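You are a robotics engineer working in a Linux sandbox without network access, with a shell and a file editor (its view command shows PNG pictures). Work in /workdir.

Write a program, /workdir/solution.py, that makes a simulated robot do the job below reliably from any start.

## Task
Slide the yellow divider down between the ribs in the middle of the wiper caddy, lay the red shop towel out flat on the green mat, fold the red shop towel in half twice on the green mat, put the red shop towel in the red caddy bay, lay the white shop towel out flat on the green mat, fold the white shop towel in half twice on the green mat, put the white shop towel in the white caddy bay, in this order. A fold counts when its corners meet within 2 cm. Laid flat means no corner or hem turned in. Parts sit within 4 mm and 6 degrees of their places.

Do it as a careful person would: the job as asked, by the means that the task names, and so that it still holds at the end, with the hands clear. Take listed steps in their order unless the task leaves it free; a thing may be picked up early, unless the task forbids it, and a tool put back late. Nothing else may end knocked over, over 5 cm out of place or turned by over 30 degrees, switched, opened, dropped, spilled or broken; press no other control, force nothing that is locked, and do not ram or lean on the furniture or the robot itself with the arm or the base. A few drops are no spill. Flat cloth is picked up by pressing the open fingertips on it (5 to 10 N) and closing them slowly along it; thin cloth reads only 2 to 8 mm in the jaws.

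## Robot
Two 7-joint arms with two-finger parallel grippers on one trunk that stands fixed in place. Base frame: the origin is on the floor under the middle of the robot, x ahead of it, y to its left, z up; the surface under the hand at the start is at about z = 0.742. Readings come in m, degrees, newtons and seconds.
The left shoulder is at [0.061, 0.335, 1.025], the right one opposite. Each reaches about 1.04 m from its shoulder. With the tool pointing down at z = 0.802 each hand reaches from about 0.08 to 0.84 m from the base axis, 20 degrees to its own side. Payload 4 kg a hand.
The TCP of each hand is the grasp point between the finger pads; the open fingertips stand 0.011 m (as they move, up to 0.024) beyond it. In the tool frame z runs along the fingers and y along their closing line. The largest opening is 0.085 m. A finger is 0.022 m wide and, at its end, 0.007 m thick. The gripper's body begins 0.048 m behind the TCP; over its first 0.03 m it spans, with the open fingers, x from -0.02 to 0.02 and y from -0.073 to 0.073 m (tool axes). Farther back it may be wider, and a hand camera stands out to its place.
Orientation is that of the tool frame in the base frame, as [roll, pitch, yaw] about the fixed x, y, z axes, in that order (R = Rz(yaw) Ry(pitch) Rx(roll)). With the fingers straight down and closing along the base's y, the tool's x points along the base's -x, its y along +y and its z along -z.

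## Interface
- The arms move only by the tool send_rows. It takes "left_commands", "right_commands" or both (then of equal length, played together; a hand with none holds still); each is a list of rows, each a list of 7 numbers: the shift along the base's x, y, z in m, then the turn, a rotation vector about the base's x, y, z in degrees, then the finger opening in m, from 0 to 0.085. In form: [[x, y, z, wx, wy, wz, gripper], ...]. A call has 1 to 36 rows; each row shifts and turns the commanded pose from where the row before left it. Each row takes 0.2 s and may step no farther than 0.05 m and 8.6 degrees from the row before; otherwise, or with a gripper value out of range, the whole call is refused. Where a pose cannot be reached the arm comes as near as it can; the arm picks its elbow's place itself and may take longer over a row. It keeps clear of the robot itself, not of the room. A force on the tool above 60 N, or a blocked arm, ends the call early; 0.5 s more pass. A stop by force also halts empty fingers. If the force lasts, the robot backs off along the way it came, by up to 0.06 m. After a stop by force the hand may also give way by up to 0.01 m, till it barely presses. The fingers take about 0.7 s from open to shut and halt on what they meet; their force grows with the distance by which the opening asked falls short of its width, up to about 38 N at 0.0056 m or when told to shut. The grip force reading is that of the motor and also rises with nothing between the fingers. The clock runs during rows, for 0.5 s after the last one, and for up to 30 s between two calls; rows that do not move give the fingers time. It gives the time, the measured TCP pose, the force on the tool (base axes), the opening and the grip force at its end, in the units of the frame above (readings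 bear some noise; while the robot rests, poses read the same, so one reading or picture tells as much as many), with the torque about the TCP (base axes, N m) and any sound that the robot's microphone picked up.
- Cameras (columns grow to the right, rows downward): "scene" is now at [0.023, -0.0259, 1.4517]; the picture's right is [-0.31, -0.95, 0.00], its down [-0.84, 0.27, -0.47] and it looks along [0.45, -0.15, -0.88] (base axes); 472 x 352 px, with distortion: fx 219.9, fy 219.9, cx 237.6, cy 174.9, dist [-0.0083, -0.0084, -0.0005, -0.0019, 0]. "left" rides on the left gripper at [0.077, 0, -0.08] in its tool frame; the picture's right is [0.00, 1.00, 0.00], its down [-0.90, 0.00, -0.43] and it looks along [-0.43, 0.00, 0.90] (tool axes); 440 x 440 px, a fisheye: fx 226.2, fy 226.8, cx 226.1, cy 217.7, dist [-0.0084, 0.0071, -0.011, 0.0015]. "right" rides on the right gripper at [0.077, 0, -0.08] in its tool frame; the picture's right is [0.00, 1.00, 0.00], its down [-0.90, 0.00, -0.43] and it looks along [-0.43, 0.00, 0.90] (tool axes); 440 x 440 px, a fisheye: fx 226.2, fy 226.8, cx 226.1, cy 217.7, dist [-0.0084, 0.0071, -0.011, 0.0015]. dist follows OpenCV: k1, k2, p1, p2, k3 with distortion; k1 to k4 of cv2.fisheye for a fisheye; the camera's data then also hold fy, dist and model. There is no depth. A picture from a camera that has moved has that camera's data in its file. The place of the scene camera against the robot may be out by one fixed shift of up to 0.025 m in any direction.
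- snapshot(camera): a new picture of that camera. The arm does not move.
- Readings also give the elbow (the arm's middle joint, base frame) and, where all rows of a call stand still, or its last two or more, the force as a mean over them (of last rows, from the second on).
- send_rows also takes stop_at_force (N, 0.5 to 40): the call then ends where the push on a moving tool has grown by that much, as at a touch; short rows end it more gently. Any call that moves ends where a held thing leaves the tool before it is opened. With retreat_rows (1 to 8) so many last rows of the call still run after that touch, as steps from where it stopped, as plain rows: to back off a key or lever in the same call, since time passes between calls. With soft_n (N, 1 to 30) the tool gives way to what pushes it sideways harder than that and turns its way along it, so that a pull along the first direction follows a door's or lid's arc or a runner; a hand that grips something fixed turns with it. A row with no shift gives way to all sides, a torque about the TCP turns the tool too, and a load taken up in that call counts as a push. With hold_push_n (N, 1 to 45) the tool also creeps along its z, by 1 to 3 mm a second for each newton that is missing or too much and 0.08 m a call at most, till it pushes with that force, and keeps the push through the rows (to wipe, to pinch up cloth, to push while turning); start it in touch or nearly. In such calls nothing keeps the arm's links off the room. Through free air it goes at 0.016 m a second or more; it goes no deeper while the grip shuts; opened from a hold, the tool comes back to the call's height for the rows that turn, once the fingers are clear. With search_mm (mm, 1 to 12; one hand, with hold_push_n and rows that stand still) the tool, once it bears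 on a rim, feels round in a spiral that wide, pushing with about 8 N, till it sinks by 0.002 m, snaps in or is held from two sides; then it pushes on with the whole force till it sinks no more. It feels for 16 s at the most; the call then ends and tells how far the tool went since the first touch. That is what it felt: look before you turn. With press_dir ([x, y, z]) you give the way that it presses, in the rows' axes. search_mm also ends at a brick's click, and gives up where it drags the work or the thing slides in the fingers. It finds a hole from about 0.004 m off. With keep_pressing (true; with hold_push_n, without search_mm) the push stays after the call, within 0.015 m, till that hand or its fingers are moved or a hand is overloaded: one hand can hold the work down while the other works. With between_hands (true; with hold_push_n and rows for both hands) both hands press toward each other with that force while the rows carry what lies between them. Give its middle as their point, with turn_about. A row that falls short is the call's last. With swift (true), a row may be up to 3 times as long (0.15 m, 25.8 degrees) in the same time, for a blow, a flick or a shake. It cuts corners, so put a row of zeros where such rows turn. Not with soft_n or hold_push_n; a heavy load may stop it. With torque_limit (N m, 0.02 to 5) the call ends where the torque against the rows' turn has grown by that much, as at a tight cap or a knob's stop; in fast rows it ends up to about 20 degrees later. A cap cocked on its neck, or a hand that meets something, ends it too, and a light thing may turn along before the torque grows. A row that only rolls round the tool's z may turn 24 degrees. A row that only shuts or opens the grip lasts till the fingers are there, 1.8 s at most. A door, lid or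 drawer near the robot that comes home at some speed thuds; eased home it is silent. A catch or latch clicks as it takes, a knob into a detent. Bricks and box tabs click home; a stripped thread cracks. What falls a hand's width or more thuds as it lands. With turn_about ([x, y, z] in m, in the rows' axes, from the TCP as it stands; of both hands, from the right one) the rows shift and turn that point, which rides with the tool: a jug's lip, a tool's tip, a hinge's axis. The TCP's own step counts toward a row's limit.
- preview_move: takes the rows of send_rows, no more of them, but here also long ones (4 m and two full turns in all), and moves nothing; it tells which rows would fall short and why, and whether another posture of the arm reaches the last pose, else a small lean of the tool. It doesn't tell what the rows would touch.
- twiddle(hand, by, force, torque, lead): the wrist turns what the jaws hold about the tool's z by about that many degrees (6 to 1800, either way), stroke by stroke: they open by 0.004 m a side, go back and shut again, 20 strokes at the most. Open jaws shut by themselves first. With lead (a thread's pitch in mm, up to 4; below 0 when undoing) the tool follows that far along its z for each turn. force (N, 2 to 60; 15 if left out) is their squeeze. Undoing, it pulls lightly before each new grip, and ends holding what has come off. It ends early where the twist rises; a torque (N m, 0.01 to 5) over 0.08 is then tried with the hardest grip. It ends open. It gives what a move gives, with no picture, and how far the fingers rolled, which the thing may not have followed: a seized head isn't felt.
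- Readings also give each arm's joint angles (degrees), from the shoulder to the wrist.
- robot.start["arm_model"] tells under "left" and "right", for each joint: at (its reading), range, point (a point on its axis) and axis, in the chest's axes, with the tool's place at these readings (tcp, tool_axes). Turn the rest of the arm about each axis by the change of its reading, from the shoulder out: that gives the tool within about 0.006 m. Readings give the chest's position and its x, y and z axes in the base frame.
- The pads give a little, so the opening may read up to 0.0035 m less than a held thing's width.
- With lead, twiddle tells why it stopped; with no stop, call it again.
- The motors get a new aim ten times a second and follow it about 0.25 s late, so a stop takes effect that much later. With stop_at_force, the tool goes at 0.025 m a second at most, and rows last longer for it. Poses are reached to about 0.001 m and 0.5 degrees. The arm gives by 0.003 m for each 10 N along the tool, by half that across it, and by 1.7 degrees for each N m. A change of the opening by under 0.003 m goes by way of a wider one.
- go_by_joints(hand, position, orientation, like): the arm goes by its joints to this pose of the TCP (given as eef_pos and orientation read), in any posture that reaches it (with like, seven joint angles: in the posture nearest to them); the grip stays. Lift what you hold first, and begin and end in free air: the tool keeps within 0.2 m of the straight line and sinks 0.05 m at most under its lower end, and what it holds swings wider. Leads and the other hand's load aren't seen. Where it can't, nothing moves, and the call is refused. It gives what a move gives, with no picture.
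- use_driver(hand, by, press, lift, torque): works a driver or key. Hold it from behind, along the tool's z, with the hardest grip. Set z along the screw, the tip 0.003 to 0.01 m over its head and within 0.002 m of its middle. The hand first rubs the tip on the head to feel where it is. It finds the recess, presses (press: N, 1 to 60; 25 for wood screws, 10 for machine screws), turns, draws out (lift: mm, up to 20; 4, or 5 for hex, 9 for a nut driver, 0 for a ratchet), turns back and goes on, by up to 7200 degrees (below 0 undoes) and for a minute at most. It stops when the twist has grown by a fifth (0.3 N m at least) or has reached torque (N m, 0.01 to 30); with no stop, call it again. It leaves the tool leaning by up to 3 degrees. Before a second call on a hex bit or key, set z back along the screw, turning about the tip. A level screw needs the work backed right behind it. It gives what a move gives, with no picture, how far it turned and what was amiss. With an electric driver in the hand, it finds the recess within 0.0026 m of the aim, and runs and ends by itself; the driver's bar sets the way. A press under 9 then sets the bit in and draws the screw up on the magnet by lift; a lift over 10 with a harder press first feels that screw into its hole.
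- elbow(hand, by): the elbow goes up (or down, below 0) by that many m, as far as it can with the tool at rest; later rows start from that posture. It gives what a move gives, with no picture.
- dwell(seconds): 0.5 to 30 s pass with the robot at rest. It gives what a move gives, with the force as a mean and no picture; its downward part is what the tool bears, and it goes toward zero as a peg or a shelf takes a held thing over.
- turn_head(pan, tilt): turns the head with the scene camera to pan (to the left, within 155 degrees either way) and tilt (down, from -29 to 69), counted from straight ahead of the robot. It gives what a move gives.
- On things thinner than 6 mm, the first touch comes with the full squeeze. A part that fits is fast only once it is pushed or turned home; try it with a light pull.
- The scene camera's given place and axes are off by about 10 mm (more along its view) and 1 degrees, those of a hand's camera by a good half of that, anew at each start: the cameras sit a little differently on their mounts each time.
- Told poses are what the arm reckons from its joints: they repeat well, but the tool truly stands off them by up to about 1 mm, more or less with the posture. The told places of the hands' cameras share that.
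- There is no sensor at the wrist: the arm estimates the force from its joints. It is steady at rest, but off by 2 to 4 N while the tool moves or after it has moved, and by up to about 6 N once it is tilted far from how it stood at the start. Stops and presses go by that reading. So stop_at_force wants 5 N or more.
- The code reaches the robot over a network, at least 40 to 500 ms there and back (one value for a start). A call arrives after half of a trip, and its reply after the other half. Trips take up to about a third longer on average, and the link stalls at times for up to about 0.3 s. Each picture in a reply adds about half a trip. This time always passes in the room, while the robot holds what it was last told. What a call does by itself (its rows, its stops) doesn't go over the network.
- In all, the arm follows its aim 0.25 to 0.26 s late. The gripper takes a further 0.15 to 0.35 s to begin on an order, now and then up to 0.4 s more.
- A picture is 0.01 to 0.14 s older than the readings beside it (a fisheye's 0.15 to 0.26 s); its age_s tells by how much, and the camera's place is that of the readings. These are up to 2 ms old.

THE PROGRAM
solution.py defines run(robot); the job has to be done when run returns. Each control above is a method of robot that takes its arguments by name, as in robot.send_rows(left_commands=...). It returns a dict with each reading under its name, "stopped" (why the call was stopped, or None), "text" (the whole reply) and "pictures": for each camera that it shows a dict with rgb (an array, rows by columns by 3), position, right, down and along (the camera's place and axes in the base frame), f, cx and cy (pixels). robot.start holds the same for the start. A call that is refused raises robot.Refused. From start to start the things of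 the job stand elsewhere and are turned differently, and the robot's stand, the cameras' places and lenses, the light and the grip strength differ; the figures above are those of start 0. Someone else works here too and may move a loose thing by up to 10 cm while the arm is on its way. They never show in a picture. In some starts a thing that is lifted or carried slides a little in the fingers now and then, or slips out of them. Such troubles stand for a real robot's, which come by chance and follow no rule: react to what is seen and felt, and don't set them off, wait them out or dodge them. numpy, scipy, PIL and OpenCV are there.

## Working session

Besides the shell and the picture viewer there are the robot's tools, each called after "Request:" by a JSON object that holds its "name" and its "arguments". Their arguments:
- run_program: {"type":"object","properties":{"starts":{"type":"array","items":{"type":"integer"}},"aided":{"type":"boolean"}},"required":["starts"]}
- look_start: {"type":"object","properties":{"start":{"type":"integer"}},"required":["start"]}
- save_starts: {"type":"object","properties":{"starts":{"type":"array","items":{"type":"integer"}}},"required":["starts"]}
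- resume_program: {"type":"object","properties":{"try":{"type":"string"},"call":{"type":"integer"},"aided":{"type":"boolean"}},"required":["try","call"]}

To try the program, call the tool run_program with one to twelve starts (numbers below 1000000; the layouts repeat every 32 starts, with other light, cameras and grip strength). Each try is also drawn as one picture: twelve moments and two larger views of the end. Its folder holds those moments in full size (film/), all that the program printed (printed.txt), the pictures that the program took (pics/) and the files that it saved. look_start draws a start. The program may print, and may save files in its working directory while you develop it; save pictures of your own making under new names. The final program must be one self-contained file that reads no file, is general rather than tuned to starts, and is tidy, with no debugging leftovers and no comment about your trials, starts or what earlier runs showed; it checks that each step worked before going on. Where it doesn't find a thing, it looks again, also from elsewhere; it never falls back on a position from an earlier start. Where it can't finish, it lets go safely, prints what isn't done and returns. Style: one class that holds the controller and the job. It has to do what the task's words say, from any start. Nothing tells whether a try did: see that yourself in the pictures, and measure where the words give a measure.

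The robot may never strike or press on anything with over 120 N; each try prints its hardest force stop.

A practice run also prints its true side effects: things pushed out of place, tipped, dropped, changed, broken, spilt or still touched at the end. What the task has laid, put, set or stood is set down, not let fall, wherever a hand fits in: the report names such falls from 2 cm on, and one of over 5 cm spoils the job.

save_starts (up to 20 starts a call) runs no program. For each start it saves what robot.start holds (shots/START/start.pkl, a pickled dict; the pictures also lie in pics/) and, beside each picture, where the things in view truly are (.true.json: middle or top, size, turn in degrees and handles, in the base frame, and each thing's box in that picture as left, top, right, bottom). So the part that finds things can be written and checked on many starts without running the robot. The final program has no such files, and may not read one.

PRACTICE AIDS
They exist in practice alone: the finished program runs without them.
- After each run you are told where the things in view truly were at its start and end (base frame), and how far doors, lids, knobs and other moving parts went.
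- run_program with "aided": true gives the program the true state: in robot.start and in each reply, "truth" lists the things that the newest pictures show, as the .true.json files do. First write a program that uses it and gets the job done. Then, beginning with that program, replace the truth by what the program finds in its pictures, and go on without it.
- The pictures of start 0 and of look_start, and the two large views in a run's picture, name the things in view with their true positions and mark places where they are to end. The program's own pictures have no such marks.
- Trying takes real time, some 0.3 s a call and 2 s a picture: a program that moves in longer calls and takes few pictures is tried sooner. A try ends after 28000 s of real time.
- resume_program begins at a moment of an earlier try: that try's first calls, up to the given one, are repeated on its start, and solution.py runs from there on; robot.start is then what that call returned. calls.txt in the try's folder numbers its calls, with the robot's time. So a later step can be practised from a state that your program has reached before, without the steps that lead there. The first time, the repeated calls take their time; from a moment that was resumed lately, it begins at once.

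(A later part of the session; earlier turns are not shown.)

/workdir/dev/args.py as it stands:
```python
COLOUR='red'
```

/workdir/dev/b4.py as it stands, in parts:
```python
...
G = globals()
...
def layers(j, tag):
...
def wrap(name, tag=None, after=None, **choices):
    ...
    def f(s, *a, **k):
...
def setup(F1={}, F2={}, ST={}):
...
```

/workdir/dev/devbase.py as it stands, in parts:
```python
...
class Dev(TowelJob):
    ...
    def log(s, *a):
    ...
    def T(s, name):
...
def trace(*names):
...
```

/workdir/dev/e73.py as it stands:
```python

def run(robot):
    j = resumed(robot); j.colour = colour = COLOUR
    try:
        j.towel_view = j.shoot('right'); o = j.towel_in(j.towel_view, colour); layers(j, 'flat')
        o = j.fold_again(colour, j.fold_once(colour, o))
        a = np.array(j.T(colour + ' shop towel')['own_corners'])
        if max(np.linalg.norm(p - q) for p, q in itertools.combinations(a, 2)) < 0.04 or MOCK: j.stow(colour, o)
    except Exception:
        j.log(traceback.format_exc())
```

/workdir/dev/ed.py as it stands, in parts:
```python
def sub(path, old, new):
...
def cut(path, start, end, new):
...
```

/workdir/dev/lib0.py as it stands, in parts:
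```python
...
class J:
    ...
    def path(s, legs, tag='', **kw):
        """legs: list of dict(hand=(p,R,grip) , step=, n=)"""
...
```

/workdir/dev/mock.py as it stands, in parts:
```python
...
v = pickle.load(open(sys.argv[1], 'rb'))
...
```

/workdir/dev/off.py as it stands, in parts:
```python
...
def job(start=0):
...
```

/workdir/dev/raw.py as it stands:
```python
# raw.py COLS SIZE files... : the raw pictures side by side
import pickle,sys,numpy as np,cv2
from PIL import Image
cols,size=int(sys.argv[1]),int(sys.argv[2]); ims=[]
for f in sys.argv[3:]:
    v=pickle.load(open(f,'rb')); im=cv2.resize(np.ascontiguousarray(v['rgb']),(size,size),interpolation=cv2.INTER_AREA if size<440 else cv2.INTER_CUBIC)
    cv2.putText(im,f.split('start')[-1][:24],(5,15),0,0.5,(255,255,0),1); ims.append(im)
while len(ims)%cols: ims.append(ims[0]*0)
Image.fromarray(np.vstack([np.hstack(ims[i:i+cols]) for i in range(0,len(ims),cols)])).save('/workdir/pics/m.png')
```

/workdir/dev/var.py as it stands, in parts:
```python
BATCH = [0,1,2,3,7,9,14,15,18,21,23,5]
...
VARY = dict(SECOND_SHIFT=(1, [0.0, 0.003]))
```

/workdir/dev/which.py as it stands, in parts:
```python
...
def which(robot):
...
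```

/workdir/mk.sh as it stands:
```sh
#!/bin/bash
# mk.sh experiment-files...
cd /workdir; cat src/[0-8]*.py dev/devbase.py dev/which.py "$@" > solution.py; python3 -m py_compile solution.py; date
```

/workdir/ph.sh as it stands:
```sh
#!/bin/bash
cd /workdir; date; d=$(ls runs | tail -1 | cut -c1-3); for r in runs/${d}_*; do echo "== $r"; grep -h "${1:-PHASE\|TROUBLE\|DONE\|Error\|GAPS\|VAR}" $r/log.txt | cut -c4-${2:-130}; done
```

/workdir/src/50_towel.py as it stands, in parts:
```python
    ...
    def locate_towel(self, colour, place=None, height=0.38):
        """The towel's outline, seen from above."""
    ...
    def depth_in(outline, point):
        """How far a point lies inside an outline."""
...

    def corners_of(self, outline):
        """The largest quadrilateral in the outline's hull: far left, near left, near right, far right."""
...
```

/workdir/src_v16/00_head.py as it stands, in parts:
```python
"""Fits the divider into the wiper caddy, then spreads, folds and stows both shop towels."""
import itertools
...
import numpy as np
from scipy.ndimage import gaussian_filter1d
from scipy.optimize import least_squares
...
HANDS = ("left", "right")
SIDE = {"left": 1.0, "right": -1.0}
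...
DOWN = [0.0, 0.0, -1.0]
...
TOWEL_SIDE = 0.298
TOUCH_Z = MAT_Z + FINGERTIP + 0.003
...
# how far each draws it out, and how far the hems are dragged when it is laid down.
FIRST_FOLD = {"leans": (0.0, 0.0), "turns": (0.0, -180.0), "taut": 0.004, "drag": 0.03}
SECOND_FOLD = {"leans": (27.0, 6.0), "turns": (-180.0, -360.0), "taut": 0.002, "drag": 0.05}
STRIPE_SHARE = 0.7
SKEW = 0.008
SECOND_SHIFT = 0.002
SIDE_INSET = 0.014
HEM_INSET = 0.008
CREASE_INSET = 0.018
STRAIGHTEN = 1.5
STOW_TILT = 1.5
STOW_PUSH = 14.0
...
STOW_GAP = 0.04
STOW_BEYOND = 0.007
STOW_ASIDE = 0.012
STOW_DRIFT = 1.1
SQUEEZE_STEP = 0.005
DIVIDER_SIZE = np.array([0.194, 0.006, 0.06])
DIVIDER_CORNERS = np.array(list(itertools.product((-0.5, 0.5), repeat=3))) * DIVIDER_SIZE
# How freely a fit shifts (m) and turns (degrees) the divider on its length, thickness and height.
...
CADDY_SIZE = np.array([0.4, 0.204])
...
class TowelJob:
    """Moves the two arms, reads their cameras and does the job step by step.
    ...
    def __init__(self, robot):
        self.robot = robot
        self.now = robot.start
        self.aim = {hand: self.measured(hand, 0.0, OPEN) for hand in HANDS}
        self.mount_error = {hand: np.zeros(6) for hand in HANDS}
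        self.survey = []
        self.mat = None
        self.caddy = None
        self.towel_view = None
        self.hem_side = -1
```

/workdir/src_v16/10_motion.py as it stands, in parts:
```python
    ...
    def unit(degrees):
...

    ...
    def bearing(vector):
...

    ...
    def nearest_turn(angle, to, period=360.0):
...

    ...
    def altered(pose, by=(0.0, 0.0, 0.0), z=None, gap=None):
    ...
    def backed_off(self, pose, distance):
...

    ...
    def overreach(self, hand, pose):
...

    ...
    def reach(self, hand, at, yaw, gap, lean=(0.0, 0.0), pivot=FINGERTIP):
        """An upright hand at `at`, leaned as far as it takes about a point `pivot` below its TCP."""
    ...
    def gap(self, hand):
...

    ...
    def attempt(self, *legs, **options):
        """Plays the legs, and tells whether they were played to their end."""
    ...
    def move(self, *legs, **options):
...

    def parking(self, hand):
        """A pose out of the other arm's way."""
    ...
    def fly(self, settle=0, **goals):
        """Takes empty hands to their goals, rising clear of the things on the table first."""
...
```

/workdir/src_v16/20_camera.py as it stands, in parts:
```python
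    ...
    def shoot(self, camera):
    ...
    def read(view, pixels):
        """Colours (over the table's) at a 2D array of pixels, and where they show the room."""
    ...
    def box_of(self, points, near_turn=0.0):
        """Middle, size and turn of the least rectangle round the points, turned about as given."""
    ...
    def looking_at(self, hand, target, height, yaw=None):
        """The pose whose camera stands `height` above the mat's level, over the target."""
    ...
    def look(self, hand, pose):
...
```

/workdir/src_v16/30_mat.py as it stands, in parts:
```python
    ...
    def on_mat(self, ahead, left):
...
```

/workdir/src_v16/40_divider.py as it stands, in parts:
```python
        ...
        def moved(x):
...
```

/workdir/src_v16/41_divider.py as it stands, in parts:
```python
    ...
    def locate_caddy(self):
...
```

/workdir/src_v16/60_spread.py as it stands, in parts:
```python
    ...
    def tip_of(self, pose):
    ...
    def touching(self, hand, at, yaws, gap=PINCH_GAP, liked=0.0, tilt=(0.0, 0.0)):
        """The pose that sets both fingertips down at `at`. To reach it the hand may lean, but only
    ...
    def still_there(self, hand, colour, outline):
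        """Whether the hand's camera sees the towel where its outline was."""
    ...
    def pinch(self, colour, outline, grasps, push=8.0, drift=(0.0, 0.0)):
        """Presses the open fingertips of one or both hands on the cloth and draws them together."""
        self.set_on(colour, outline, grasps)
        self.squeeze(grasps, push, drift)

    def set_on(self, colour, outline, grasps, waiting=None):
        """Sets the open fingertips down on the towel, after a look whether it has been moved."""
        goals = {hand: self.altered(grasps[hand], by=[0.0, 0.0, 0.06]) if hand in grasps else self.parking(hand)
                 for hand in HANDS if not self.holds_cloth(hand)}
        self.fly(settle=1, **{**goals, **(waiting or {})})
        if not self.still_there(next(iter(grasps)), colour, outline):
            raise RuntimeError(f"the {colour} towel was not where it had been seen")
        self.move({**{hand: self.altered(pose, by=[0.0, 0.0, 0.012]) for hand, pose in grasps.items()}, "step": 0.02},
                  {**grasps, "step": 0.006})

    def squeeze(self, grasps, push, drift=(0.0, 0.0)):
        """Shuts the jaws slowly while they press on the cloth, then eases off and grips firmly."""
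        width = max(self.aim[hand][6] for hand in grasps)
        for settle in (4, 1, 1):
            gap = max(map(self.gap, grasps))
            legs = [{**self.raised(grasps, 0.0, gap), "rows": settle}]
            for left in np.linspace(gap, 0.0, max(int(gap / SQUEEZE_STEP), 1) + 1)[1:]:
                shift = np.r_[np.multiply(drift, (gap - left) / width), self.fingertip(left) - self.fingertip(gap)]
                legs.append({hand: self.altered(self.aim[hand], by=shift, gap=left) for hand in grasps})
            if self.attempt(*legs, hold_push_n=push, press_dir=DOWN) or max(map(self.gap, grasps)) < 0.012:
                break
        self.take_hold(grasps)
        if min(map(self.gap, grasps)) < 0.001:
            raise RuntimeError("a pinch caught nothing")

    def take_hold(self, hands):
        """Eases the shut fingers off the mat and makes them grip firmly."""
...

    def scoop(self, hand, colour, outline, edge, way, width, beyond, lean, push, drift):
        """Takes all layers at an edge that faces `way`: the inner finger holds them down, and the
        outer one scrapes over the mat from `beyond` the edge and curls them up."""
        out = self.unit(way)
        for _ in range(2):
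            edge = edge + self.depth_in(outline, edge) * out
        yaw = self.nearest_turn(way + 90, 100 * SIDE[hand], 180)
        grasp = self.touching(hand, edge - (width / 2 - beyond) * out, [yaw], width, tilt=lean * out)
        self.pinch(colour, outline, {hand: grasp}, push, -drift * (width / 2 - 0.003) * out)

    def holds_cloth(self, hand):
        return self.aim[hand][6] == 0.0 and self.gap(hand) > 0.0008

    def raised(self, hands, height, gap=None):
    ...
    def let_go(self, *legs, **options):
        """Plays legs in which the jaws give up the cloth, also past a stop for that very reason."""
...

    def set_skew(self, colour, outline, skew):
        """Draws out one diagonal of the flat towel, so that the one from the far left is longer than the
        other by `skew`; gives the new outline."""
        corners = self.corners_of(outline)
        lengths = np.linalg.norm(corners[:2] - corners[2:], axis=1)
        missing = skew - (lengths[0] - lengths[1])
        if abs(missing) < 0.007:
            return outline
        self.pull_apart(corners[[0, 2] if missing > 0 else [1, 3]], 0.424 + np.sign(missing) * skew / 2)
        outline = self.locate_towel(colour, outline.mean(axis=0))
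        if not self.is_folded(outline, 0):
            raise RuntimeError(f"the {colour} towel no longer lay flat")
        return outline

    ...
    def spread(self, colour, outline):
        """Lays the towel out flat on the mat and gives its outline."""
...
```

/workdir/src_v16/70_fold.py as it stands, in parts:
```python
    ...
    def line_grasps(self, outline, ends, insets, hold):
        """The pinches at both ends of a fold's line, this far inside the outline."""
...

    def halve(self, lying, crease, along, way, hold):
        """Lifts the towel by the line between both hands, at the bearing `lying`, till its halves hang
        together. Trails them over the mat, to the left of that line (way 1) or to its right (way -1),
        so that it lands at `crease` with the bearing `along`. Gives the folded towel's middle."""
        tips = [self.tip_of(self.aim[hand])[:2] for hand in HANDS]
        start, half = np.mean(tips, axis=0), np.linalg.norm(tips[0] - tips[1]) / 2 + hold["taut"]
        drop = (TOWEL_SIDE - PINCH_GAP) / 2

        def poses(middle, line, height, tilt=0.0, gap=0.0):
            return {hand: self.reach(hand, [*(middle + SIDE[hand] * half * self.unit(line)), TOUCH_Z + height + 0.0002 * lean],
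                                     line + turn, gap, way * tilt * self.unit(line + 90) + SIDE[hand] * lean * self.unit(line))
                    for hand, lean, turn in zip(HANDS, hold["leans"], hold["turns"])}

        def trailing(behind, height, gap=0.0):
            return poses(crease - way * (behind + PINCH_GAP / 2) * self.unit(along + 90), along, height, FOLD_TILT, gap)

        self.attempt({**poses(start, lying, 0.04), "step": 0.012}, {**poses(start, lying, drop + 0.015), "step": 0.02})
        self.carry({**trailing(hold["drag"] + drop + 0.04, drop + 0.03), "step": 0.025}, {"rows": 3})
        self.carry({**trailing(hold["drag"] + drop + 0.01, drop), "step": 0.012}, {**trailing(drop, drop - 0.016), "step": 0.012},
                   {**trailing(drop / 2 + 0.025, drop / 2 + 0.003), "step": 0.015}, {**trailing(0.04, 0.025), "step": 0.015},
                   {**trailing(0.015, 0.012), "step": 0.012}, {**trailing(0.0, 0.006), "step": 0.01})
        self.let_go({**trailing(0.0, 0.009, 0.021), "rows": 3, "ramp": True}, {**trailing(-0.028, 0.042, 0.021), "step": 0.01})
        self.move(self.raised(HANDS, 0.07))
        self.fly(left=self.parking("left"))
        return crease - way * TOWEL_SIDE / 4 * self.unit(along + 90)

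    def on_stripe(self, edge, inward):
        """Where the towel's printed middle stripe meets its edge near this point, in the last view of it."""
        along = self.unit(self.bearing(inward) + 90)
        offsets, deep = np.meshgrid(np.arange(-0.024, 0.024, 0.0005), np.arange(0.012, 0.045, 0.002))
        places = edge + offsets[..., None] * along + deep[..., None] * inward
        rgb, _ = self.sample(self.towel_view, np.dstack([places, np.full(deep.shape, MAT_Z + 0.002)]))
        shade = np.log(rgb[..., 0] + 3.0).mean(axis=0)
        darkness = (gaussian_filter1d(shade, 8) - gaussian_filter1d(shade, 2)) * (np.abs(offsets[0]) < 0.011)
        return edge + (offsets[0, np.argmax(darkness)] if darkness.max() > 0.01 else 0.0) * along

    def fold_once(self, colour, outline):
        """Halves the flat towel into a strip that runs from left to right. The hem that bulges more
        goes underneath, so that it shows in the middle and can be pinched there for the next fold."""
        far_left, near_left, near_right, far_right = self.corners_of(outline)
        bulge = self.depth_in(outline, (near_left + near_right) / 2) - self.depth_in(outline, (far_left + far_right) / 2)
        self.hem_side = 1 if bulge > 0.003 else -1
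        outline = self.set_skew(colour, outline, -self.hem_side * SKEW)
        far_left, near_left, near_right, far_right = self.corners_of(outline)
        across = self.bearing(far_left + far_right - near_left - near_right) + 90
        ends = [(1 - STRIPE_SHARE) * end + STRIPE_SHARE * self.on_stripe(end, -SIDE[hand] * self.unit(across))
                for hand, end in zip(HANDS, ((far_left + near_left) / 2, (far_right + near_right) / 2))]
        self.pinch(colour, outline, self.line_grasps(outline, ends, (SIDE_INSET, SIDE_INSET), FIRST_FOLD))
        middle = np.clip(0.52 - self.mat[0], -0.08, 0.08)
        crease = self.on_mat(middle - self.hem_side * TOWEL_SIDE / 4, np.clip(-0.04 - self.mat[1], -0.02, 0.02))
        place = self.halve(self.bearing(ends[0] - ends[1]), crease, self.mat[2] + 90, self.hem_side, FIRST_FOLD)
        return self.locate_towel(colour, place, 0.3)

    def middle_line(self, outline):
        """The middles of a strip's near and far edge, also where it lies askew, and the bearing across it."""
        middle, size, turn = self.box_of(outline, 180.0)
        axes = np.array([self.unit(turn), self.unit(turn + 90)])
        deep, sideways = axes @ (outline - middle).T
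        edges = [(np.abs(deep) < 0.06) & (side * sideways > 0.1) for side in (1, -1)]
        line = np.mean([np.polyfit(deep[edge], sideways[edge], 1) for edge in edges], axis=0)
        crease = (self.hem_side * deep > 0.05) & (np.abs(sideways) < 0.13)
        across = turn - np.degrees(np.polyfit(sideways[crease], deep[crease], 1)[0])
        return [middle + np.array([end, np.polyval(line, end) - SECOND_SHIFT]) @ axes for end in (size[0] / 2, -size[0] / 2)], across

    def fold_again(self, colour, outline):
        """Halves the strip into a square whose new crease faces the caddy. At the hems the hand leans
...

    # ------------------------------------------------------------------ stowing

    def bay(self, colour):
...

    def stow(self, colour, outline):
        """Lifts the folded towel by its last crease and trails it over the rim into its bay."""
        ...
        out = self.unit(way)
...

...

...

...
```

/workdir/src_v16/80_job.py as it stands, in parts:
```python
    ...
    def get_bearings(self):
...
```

View /workdir/pics/m.png

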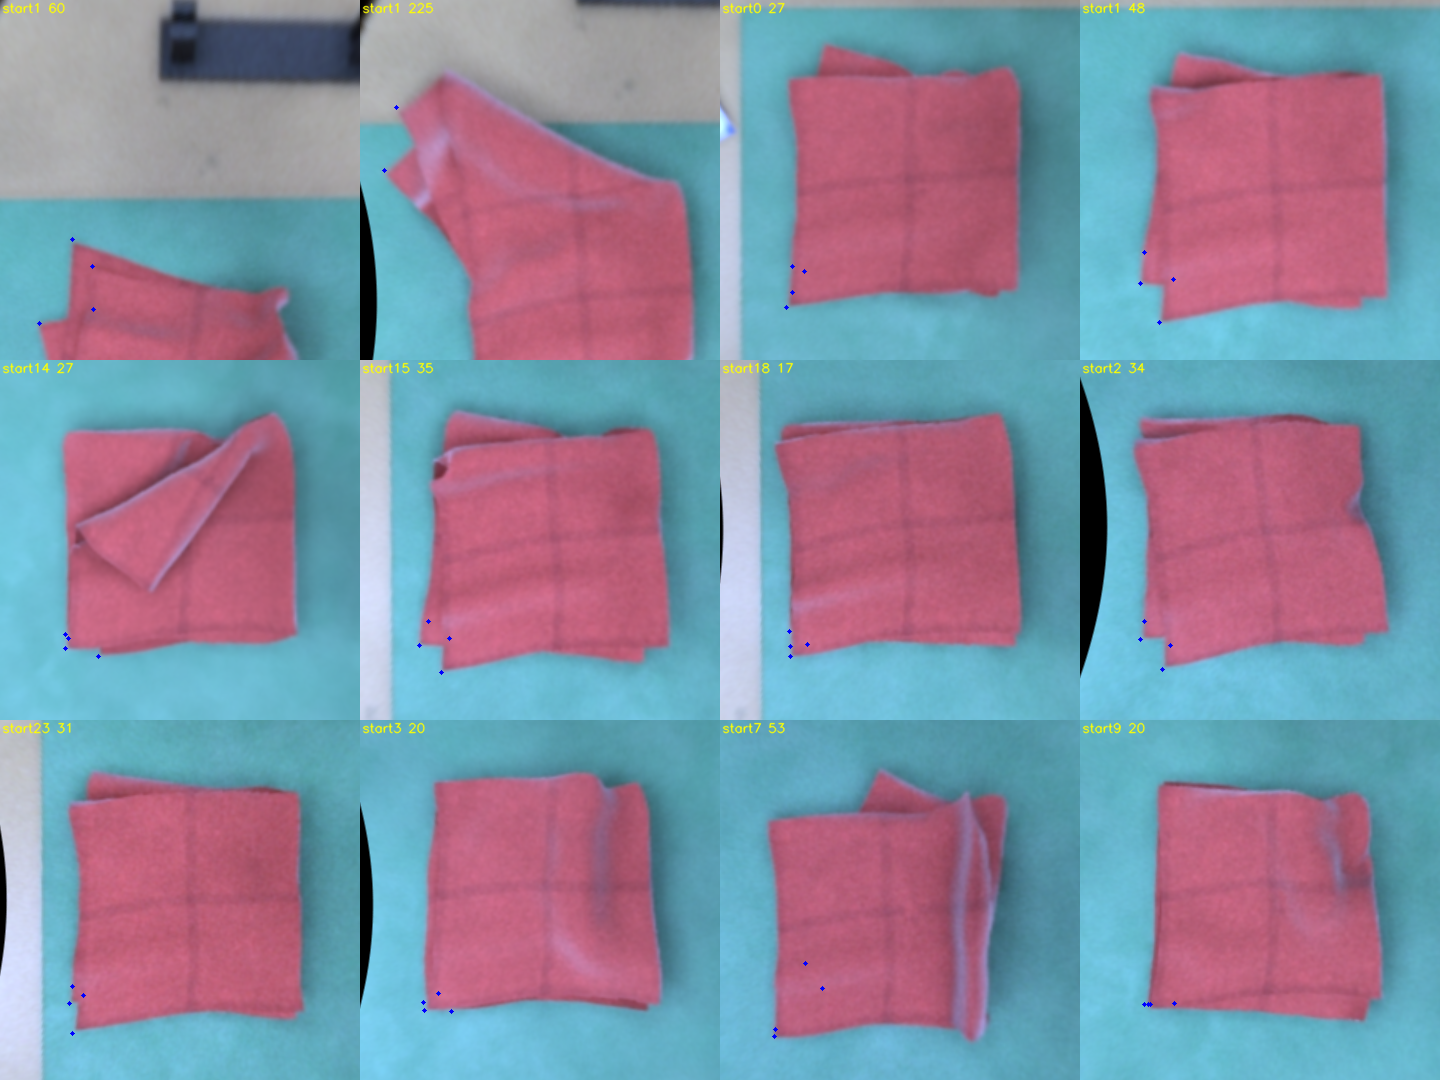

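```bash
cd /workdir && python3 - <<'E'
import sys; sys.path.insert(0,'dev')
from ed import *
sub('00_head.py','''FIRST_FOLD = {"leans": (0.0, 0.0), "turns": (0.0, -180.0), "taut": 0.004, "drag": 0.03}
SECOND_FOLD = {"leans": (27.0, 6.0), "turns": (-180.0, -360.0), "taut": 0.002, "drag": 0.05}
''','''FIRST_FOLD = {"leans": (0.0, 0.0), "hang": (0.0, 0.0), "turns": (0.0, -180.0), "taut": 0.004, "drag": 0.03}
SECOND_FOLD = {"leans": (27.0, 6.0), "hang": (27.0, 6.0), "turns": (-180.0, -360.0), "taut": 0.002, "drag": 0.05}
''')
sub('00_head.py','''SKEW = 0.008
SECOND_SHIFT = 0.002
''','''SKEW = {"red": 0.012, "white": -0.003}
DRAW_BACK = 0.008
''')
sub('00_head.py','''STOW_DRIFT = 1.1
''','''STOW_DRIFT = 1.1
STOW_HEIGHT = 0.08
STOW_LEAN = 35.0
''')
sub('00_head.py','''        self.hem_side = -1
''','')
sub('60_spread.py','''        self.set_on(colour, outline, grasps)
        self.squeeze(grasps, push, drift)

    def set_on(self, colour, outline, grasps, waiting=None):
        """Sets the open fingertips down on the towel, after a look whether it has been moved."""
        goals = {hand: self.altered(grasps[hand], by=[0.0, 0.0, 0.06]) if hand in grasps else self.parking(hand)
                 for hand in HANDS if not self.holds_cloth(hand)}
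        self.fly(settle=1, **{**goals, **(waiting or {})})
        if not self.still_there(next(iter(grasps)), colour, outline):
            raise RuntimeError(f"the {colour} towel was not where it had been seen")
        self.move({**{hand: self.altered(pose, by=[0.0, 0.0, 0.012]) for hand, pose in grasps.items()}, "step": 0.02},
                  {**grasps, "step": 0.006})

    def squeeze(self, grasps, push, drift=(0.0, 0.0)):
        """Shuts the jaws slowly while they press on the cloth, then eases off and grips firmly."""
''','''        self.hover(colour, outline, grasps)
        self.squeeze(grasps, push, drift)
        again = {hand: self.altered(pose, by=0.006 * self.unit(self.bearing(outline.mean(axis=0) - pose[:2])))
                 for hand, pose in grasps.items() if self.gap(hand) < 0.001}
        if again:
            self.let_go({**self.raised(again, 0.02), "step": 0.02},
                        {**{hand: self.altered(pose, by=[0.0, 0.0, 0.02]) for hand, pose in again.items()}, "rows": 3})
            self.squeeze(again, push + 4, drift)
        if min(map(self.gap, grasps)) < 0.001:
            raise RuntimeError("a pinch caught nothing")

    def hover(self, colour, outline, poses):
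        """Brings the hands over these poses, and looks whether the towel has been moved meanwhile."""
        self.fly(settle=1, **{hand: self.altered(poses[hand], by=[0.0, 0.0, 0.06]) if hand in poses else self.parking(hand)
                              for hand in HANDS})
        if not self.still_there(next(iter(poses)), colour, outline):
            raise RuntimeError(f"the {colour} towel was not where it had been seen")

    def set_down(self, poses):
        self.move({**{hand: self.altered(pose, by=[0.0, 0.0, 0.012]) for hand, pose in poses.items()}, "step": 0.02},
                  {**poses, "step": 0.006})

    def squeeze(self, grasps, push, drift):
        """Shuts the jaws slowly while they press on the cloth, then eases off and grips firmly."""
        self.set_down(grasps)
''')
sub('60_spread.py','''        self.take_hold(grasps)
        if min(map(self.gap, grasps)) < 0.001:
            raise RuntimeError("a pinch caught nothing")
''','''        self.take_hold(grasps)
''')
cut('60_spread.py','    def scoop(','    def holds_cloth','')
sub('70_fold.py','''    def halve(self, lying, crease, along, way, hold):
        """Lifts the towel by the line between both hands, at the bearing `lying`, till its halves hang
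        together. Trails them over the mat, to the left of that line (way 1) or to its right (way -1),
        so that it lands at `crease` with the bearing `along`. Gives the folded towel's middle."""''',
'''    def halve(self, lying, crease, along, way, hold):
        """Lifts the towel by the line between both hands, at the bearing `lying`, till its halves hang
        together. Trails them over the mat, to the left of that line (way 1) or to its right (way -1),
        so that it lands at `crease` with the bearing `along`."""''')
sub('70_fold.py','TOUCH_Z + height + 0.0002 * lean]','TOUCH_Z + height + 0.0002 * abs(lean)]')
sub('70_fold.py','zip(HANDS, hold["leans"], hold["turns"])}\n\n        def trailing','zip(HANDS, hold["hang"], hold["turns"])}\n\n        def trailing')
sub('70_fold.py','''        self.fly(left=self.parking("left"))
        return crease - way * TOWEL_SIDE / 4 * self.unit(along + 90)
''','')
cut('70_fold.py','    def fold_once(','    # ------------------------------------------------------------------ stowing','''    def draw_back(self, crease, distance):
        """Slides a strip's upper layer toward its crease, so that the lower one shows at the hems."""
        ahead, left = self.unit(self.mat[2]), self.unit(self.mat[2] + 90)
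        tips = {hand: self.touching(hand, crease - 0.045 * ahead + 0.1 * SIDE[hand] * left, [self.mat[2]], 0.07)
                for hand in HANDS}
        self.move({hand: self.altered(pose, by=[0.0, 0.0, 0.05]) for hand, pose in tips.items()})
        self.set_down(tips)
        self.attempt({**tips, "rows": 4},
                     {**{hand: self.altered(pose, by=distance * ahead) for hand, pose in tips.items()}, "step": 0.002},
                     {"rows": 1}, hold_push_n=6, press_dir=DOWN)
        self.move({**self.raised(HANDS, 0.03), "step": 0.015})

    def fold_once(self, colour, outline):
        """Halves the flat towel into a strip that runs from left to right, with its hems toward the robot."""
        outline = self.set_skew(colour, outline, SKEW[colour])
        far_left, near_left, near_right, far_right = self.corners_of(outline)
        across = self.bearing(far_left + far_right - near_left - near_right) + 90
        ends = [(1 - STRIPE_SHARE) * end + STRIPE_SHARE * self.on_stripe(end, -SIDE[hand] * self.unit(across))
                for hand, end in zip(HANDS, ((far_left + near_left) / 2, (far_right + near_right) / 2))]
        self.pinch(colour, outline, self.line_grasps(outline, ends, (SIDE_INSET, SIDE_INSET), FIRST_FOLD))
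        middle = self.on_mat(np.clip(0.52 - self.mat[0], -0.08, 0.08), np.clip(-0.04 - self.mat[1], -0.02, 0.02))
        crease = middle + TOWEL_SIDE / 4 * self.unit(self.mat[2])
        self.halve(self.bearing(ends[0] - ends[1]), crease, self.mat[2] + 90, -1, FIRST_FOLD)
        self.draw_back(crease, DRAW_BACK)
        self.fly(left=self.parking("left"))
        return self.locate_towel(colour, middle, 0.3)

    def middle_line(self, outline):
        """The middles of a strip's near and far edge, also where it lies askew, and the bearing across it."""
        middle, size, turn = self.box_of(outline, 180.0)
        axes = np.array([self.unit(turn), self.unit(turn + 90)])
        deep, sideways = axes @ (outline - middle).T
        edges = [(np.abs(deep) < 0.06) & (side * sideways > 0.1) for side in (1, -1)]
        line = np.mean([np.polyfit(deep[edge], sideways[edge], 1) for edge in edges], axis=0)
        crease = (deep < -0.05) & (np.abs(sideways) < 0.13)
        across = turn - np.degrees(np.polyfit(sideways[crease], deep[crease], 1)[0])
        return [middle + np.array([end, np.polyval(line, end)]) @ axes for end in (size[0] / 2, -size[0] / 2)], across

    def fold_again(self, colour, outline):
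        """Halves the strip into a square whose new crease faces its bay. At the hems the hand leans
        so far that only the corners of its fingers bear on the lower layer; the upper one rides on that."""
        ends, across = self.middle_line(outline)
        lying = self.nearest_turn(self.bearing(ends[0] - ends[1]), 180.0)
        self.pinch(colour, outline, self.line_grasps(outline, ends, (HEM_INSET, CREASE_INSET), SECOND_FOLD))
        ahead = np.clip(self.bay(colour)[0], 0.48, 0.62) - self.mat[0]
        crease = self.on_mat(np.clip(ahead, -0.08, 0.08), np.clip(-0.15 - self.mat[1], -0.152, 0.023))
        self.halve(lying + STRAIGHTEN * (across - lying), crease, self.mat[2] + 180, 1, SECOND_FOLD)
        self.fly(left=self.parking("left"))
        return self.locate_towel(colour, crease + TOWEL_SIDE / 4 * self.unit(self.mat[2] + 90), 0.22)

''')
s=open('src/70_fold.py').read()
s=s[:s.index('    def stow(')]+'''    def towing(self, colour, start, way, ahead, aside):
        """The poses that tow a folded towel like a trailer, from where the fingertips hold it at `start`
        with the bearing `way`, over the rim and into its bay. They hold it `ahead` and `aside` of its middle."""
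        heading = self.nearest_turn(self.caddy[2], -90.0, 90)
        inward, length = self.unit(heading), ahead + 0.06
        rim = self.bay(colour) - CADDY_SIZE[1] / 2 * inward + aside * self.unit(heading + 90)
        first = start - length * self.unit(way)
        span = np.linalg.norm(rim - first)
        tail = CubicHermiteSpline([0.0, span], [first, rim], [self.unit(way), inward])
        track = [(tail(gone), self.bearing(tail(gone, 1))) for gone in np.arange(0.012, span, 0.012)]
        track += [(rim + gone * inward, heading) for gone in np.linspace(0.0, CADDY_SIZE[1] / 2 - 0.05, 6)]
        poses = []
        for count, (at, turn) in enumerate(track, 1):
            at = at + length * self.unit(turn)
            inside = (at - rim) @ inward
            height = np.interp(inside, [-0.11, -0.02, 0.05, 0.13, 0.17], [0.02, STOW_HEIGHT, STOW_HEIGHT, 0.045, 0.008])
            lean = min(np.interp(inside, [0.12, 0.17], [STOW_LEAN, 8.0]), 8.0 * count)
            poses.append(self.reach("right", [*at, TOUCH_Z + min(height, 0.014 * count)], turn - 90, 0.0, lean * self.unit(turn)))
        return poses

    def stow(self, colour, outline):
        """Takes the folded towel by its last crease and tows it over the rim into its bay."""
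        middle, size, way = self.box_of(outline, self.mat[2] - 90)
        out = self.unit(way)
        edge = middle + size[0] / 2 * out - STOW_ASIDE * self.unit(way + 90)
        edge += self.depth_in(outline, edge) * out
        grasp = self.touching("right", edge - (STOW_GAP / 2 - STOW_BEYOND) * out, [way - 90], STOW_GAP, tilt=STOW_TILT * out)
        self.pinch(colour, outline, {"right": grasp}, STOW_PUSH, -STOW_DRIFT * (STOW_GAP / 2 - 0.003) * out)
        start = self.tip_of(self.aim["right"])[:2]
        poses = self.towing(colour, start, way, (start - middle) @ out, (start - middle) @ self.unit(way + 90))
        self.carry(*({"right": pose, "step": 0.015} for pose in poses))
        self.let_go({**self.raised(["right"], 0.0, 0.022), "rows": 5, "ramp": True},
                    {"right": self.backed_off(self.altered(poses[-1], gap=0.022), 0.06), "step": 0.01})
        self.look("right", self.looking_at("right", self.bay(colour), 0.22))
'''
open('src/70_fold.py','w').write(s)
sub('00_head.py','from scipy.ndimage','from scipy.interpolate import CubicHermiteSpline\nfrom scipy.ndimage')
E
cat > dev/b7.py <<'E'

LIMIT = 215
def note(s, tag, cam='right'):
    s.shoot(cam); layers(s, tag)
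def carry(s, *legs):
    who, up = [f.function for f in inspect.stack(0)[1:3]]
    second = who == 'halve' and up == 'fold_again'
    if who == 'stow':
        note(s, 'taken'); n = len(legs)
        for tag, part in (('rising', legs[:n - 14]), ('rim', legs[n - 14:n - 6]), ('in', legs[n - 6:])):
            if part: TowelJob.carry(s, *part); note(s, tag)
        return
    TowelJob.carry(s, *legs)
    if second and len(legs) == 2: note(s, 'hanging')
Dev.carry = carry
def squeeze(s, *a, **k):
    TowelJob.squeeze(s, *a, **k)
    if inspect.stack(0)[2].function == 'fold_again': note(s, 'pinched', 'left')
Dev.squeeze = squeeze
def draw_back(s, *a):
    s.shoot('right'); layers(s, 'F1')
    TowelJob.draw_back(s, *a)
Dev.draw_back = draw_back
trace('middle_line', 'on_stripe')
WHITE = []
wrap('set_skew', 'flat')
setup()
def run(robot):
    j = Dev(robot); k = BATCH.index(which(robot)) if which(robot) in BATCH else 0; colour = j.colour = 'white' if which(robot) in WHITE else 'red'
    picked = {name: v[(k // every) % len(v)] for name, (every, v) in VARY.items()}; G.update(picked); G.update(picked.get('SET', {})); j.log('   VAR', picked)
    try:
        j.get_bearings(); j.locate_caddy()
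        o = j.spread(colour, j.locate_towel(colour))
        for step in (j.fold_once, j.fold_again):
            o = step(colour, o)
        a = np.array(j.T(colour + ' shop towel')['own_corners'])
        if STOW and max(np.linalg.norm(p - q) for p, q in itertools.combinations(a, 2)) < 0.04: j.stow(colour, o)
    except Exception:
        j.log(traceback.format_exc())
STOW = True
E
echo "MOCK=True" > /tmp/m.py; ./mk.sh dev/state.py dev/b4.py dev/b7.py dev/e73.py dev/args.py /tmp/m.py && python3 dev/mock.py runs/070_start1/v0078* | tail -32 | cut -c1-200; cat dev/state.py | cut -c1-300
```

```text
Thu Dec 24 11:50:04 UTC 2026
12
mock time 110


def resumed(robot):
    j = Dev(robot); j.resume()
    j.mat, j.caddy = np.array([0.48137, -0.08934, 0.26825]), np.array([0.5198, -0.42376, 0.2878])
    j.mount_error = {'left': np.array([0.0018, 0.00039, -0.00903, 0.00513, 0.00766, 0.00911]), 'right': np.array([0.00362, -0.00266, -0.00306, 0.00247, 0.0065, -0.00264])}
    return j
```

```bash
cd /workdir && python3 - <<'E'
import sys; sys.path.insert(0,'/workdir/dev')
from off import *
j=job(); j.mat=np.array([0.583,0.01,0]); j.caddy=np.array([0.62,-0.325,0])
for p in j.towing('red',np.array([0.61,-0.125]),-90,0.06,-0.012): print(p, round(j.overreach('right',p),3))
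E
echo "MOCK=False" > /tmp/r.py; ./mk.sh dev/state.py dev/b4.py dev/b7.py dev/e73.py dev/args.py /tmp/r.py
```

```text
[   0.6255   -0.1393    0.7828 -173.1381    0.9558   -7.9427    0.    ] 0.0
[   0.6415   -0.1517    0.7961 -166.8657    3.6358  -15.5814    0.    ] 0.0
[   0.6575   -0.1627    0.8089 -161.3502    7.6748  -22.7398    0.    ] 0.0
[   0.6728   -0.1727    0.8173 -156.6669   12.6744  -29.383     0.    ] 0.0
[   0.6865   -0.1807    0.8216 -152.8213   15.9869  -31.1355    0.    ] 0.0
[   0.6975   -0.1883    0.8269 -149.7784   14.7023  -30.953     0.    ] 0.0
[   0.7074   -0.1964    0.8325 -147.4878   12.9606  -30.8426    0.    ] 0.0
[   0.7163   -0.2051    0.8385 -145.8993   10.8152  -30.8336    0.    ] 0.0
[   0.7241   -0.2146    0.8449 -144.9733    8.3066  -30.9383    0.    ] 0.0
[   0.7316   -0.2246    0.8454 -144.6845    7.4294  -30.8121    0.    ] 0.0
[   0.7379   -0.2355    0.8455 -145.0251    6.2345  -30.866     0.    ] 0.0
[   0.7428   -0.2472    0.8455 -146.0044    4.714   -31.0947    0.    ] 0.0
[   0.7465   -0.2597    0.8454 -147.6488    3.8372  -31.3675    0.    ] 0.0
[   0.7482   -0.273     0.8454 -149.9992    2.5768  -31.8228    0.    ] 0.0
[   0.7481   -0.2871    0.8447 -153.1062    1.8777  -32.3471    0.    ] 0.0
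[   0.746    -0.3016    0.8383 -157.0197    2.6846  -32.8863    0.    ] 0.0
[   0.741    -0.3164    0.8318 -161.7723    2.954   -33.559     0.    ] 0.0
[   0.7332   -0.3311    0.8253 -167.3538    3.6632  -34.2246    0.    ] 0.0
[   0.7221   -0.3451    0.8191 -173.6823    3.8514  -34.7874    0.    ] 0.0
[   0.708    -0.3568    0.814  -180.        0.      -35.        0.    ] 0.0
[   0.708    -0.3652    0.8105 -180.        0.      -29.384     0.    ] 0.0
[   0.708    -0.3735    0.802  -180.        0.      -23.768     0.    ] 0.0
[   0.708    -0.3817    0.7932 -180.        0.      -18.152     0.    ] 0.0
[   0.708    -0.3898    0.7842 -180.        0.      -12.536     0.    ] 0.0
[   0.708    -0.3983    0.7768 -180.        0.       -8.        0.    ] 0.0
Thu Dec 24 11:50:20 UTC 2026
```

Request:
{"name": "resume_program", "arguments": {"try": "070_start1", "call": 78, "aided": true}}

```text
start 1: the program ran to its end; ended at 310 s after 58 calls; force stops 0; side effects: none; picture: runs/092_start1/film.png
truly, at the start (base frame, m): yellow divider middle [0.764, -0.128, 0.774], turned -91.0 degrees; red shop towel middle [0.404, 0.232, 0.754], its own corners [[0.333, 0.3, 0.747], [0.352, 0.215, 0.766], [0.497, 0.167, 0.741], [0.465, 0.313, 0.741]], 27% lying open; green mat top [0.483, -0.09, 0.742], turned -90.0 degrees; red caddy bay top [0.62, -0.425, 0.744], turned -90.0 degrees; white shop towel middle [0.653, 0.291, 0.751], its own corners [[0.562, 0.201, 0.741], [0.713, 0.191, 0.741], [0.751, 0.347, 0.741], [0.627, 0.369, 0.76]], 33% lying open; white caddy bay top [0.42, -0.425, 0.744], turned -90.0 degrees; wiper caddy middle [0.52, -0.425, 0.762], turned -90.0 degrees; divider rest middle [0.764, -0.128, 0.751], turned -91.0 degrees
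truly, at the end (base frame, m): yellow divider middle [0.52, -0.424, 0.774], turned -90.0 degrees; red shop towel middle [0.618, -0.428, 0.749], its own corners [[0.524, -0.375, 0.745], [0.557, -0.359, 0.745], [0.55, -0.358, 0.745], [0.536, -0.361, 0.745]], 27% lying open; green mat top [0.483, -0.09, 0.742], turned -90.0 degrees; red caddy bay top [0.62, -0.425, 0.744], turned -90.0 degrees; white shop towel middle [0.653, 0.291, 0.751], its own corners [[0.562, 0.201, 0.741], [0.713, 0.191, 0.741], [0.751, 0.347, 0.741], [0.627, 0.37, 0.76]], 33% lying open; white caddy bay top [0.42, -0.425, 0.744], turned -90.0 degrees; wiper caddy middle [0.52, -0.425, 0.762], turned -90.0 degrees; divider rest middle [0.764, -0.128, 0.751], turned -91.0 degrees
```

```bash
cd /workdir && ./ph.sh 'PHASE\|TROUBLE\|Error' 150 | sed 's/PHASE //'; d=$(ls -d runs/* | tail -1); python3 dev/raw.py 5 330 $(ls $d/v*.pkl | grep -v still_there | tail -10)
```

```text
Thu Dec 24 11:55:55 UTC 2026
== runs/092_start1
flat red t 0 sides [302. 294. 292. 300.] diag [426. 414.] z [1. 1. 1. 4.] top 0.75 open 0.99
flat red t 190.8 sides [295. 289. 297. 296.] diag [409. 423.] z [1. 1. 1. 4.] top 0.749 open 0.97
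F1 max 9 x [ -2  -1   6  -3] y [-151 -149 149 150] z [  3   1   1   1] at [442 -62] top 0.755 0.52 gap 20.8 20.5
F1 max 8 x [ -2  -2   6  -2] y [-151 -149 149 150] z [  3   1   1   1] at [450 -63] top 0.755 0.52 gap 85.1 84.8
pinched max 266 x [ -2  -3   5   0] y [-132 -132 130 134] z [  3   2   1   2] at [448 -64] top 0.764 0.45 gap 2.0 1.7
hanging max 35 x [  5   9  -6  -9] y [-14 -12  12  16] z [ 33  27  36  38] at [494  90] top 0.922 0.12 gap 2.0 1.7
F2 max 18 x [  2  10  -4  -8] y [ -8   6   2   2] z [  1   1   1   1] at [498   0] top 0.771 0.26 gap 84.8 85.1
taken max 21 x [  2  10  -4  -9] y [ -9   7   3  -2] z [  1   1   1   1] at [497   2] top 0.775 0.24 gap 84.8 2.3
rising max 34 x [  7   9  -3 -13] y [ -5  13   6 -13] z [  1   1   1   1] at [536 -271] top 0.841 0.18 gap 84.8 2.3
rim max 39 x [ 16   8  -6 -18] y [  5   6   2 -14] z [  3   3   3   3] at [542 -334] top 0.819 0.21 gap 84.8 2.3
in max 37 x [ 16   8  -6 -18] y [  5   5   2 -12] z [  3   3   3   3] at [542 -364] top 0.788 0.24 gap 84.8 2.3
stowed max 37 x [ 15   8  -6 -18] y [  4   5   2 -12] z [  3   3   3   3] at [542 -363] top 0.777 0.27 gap 84.8 85.1
```

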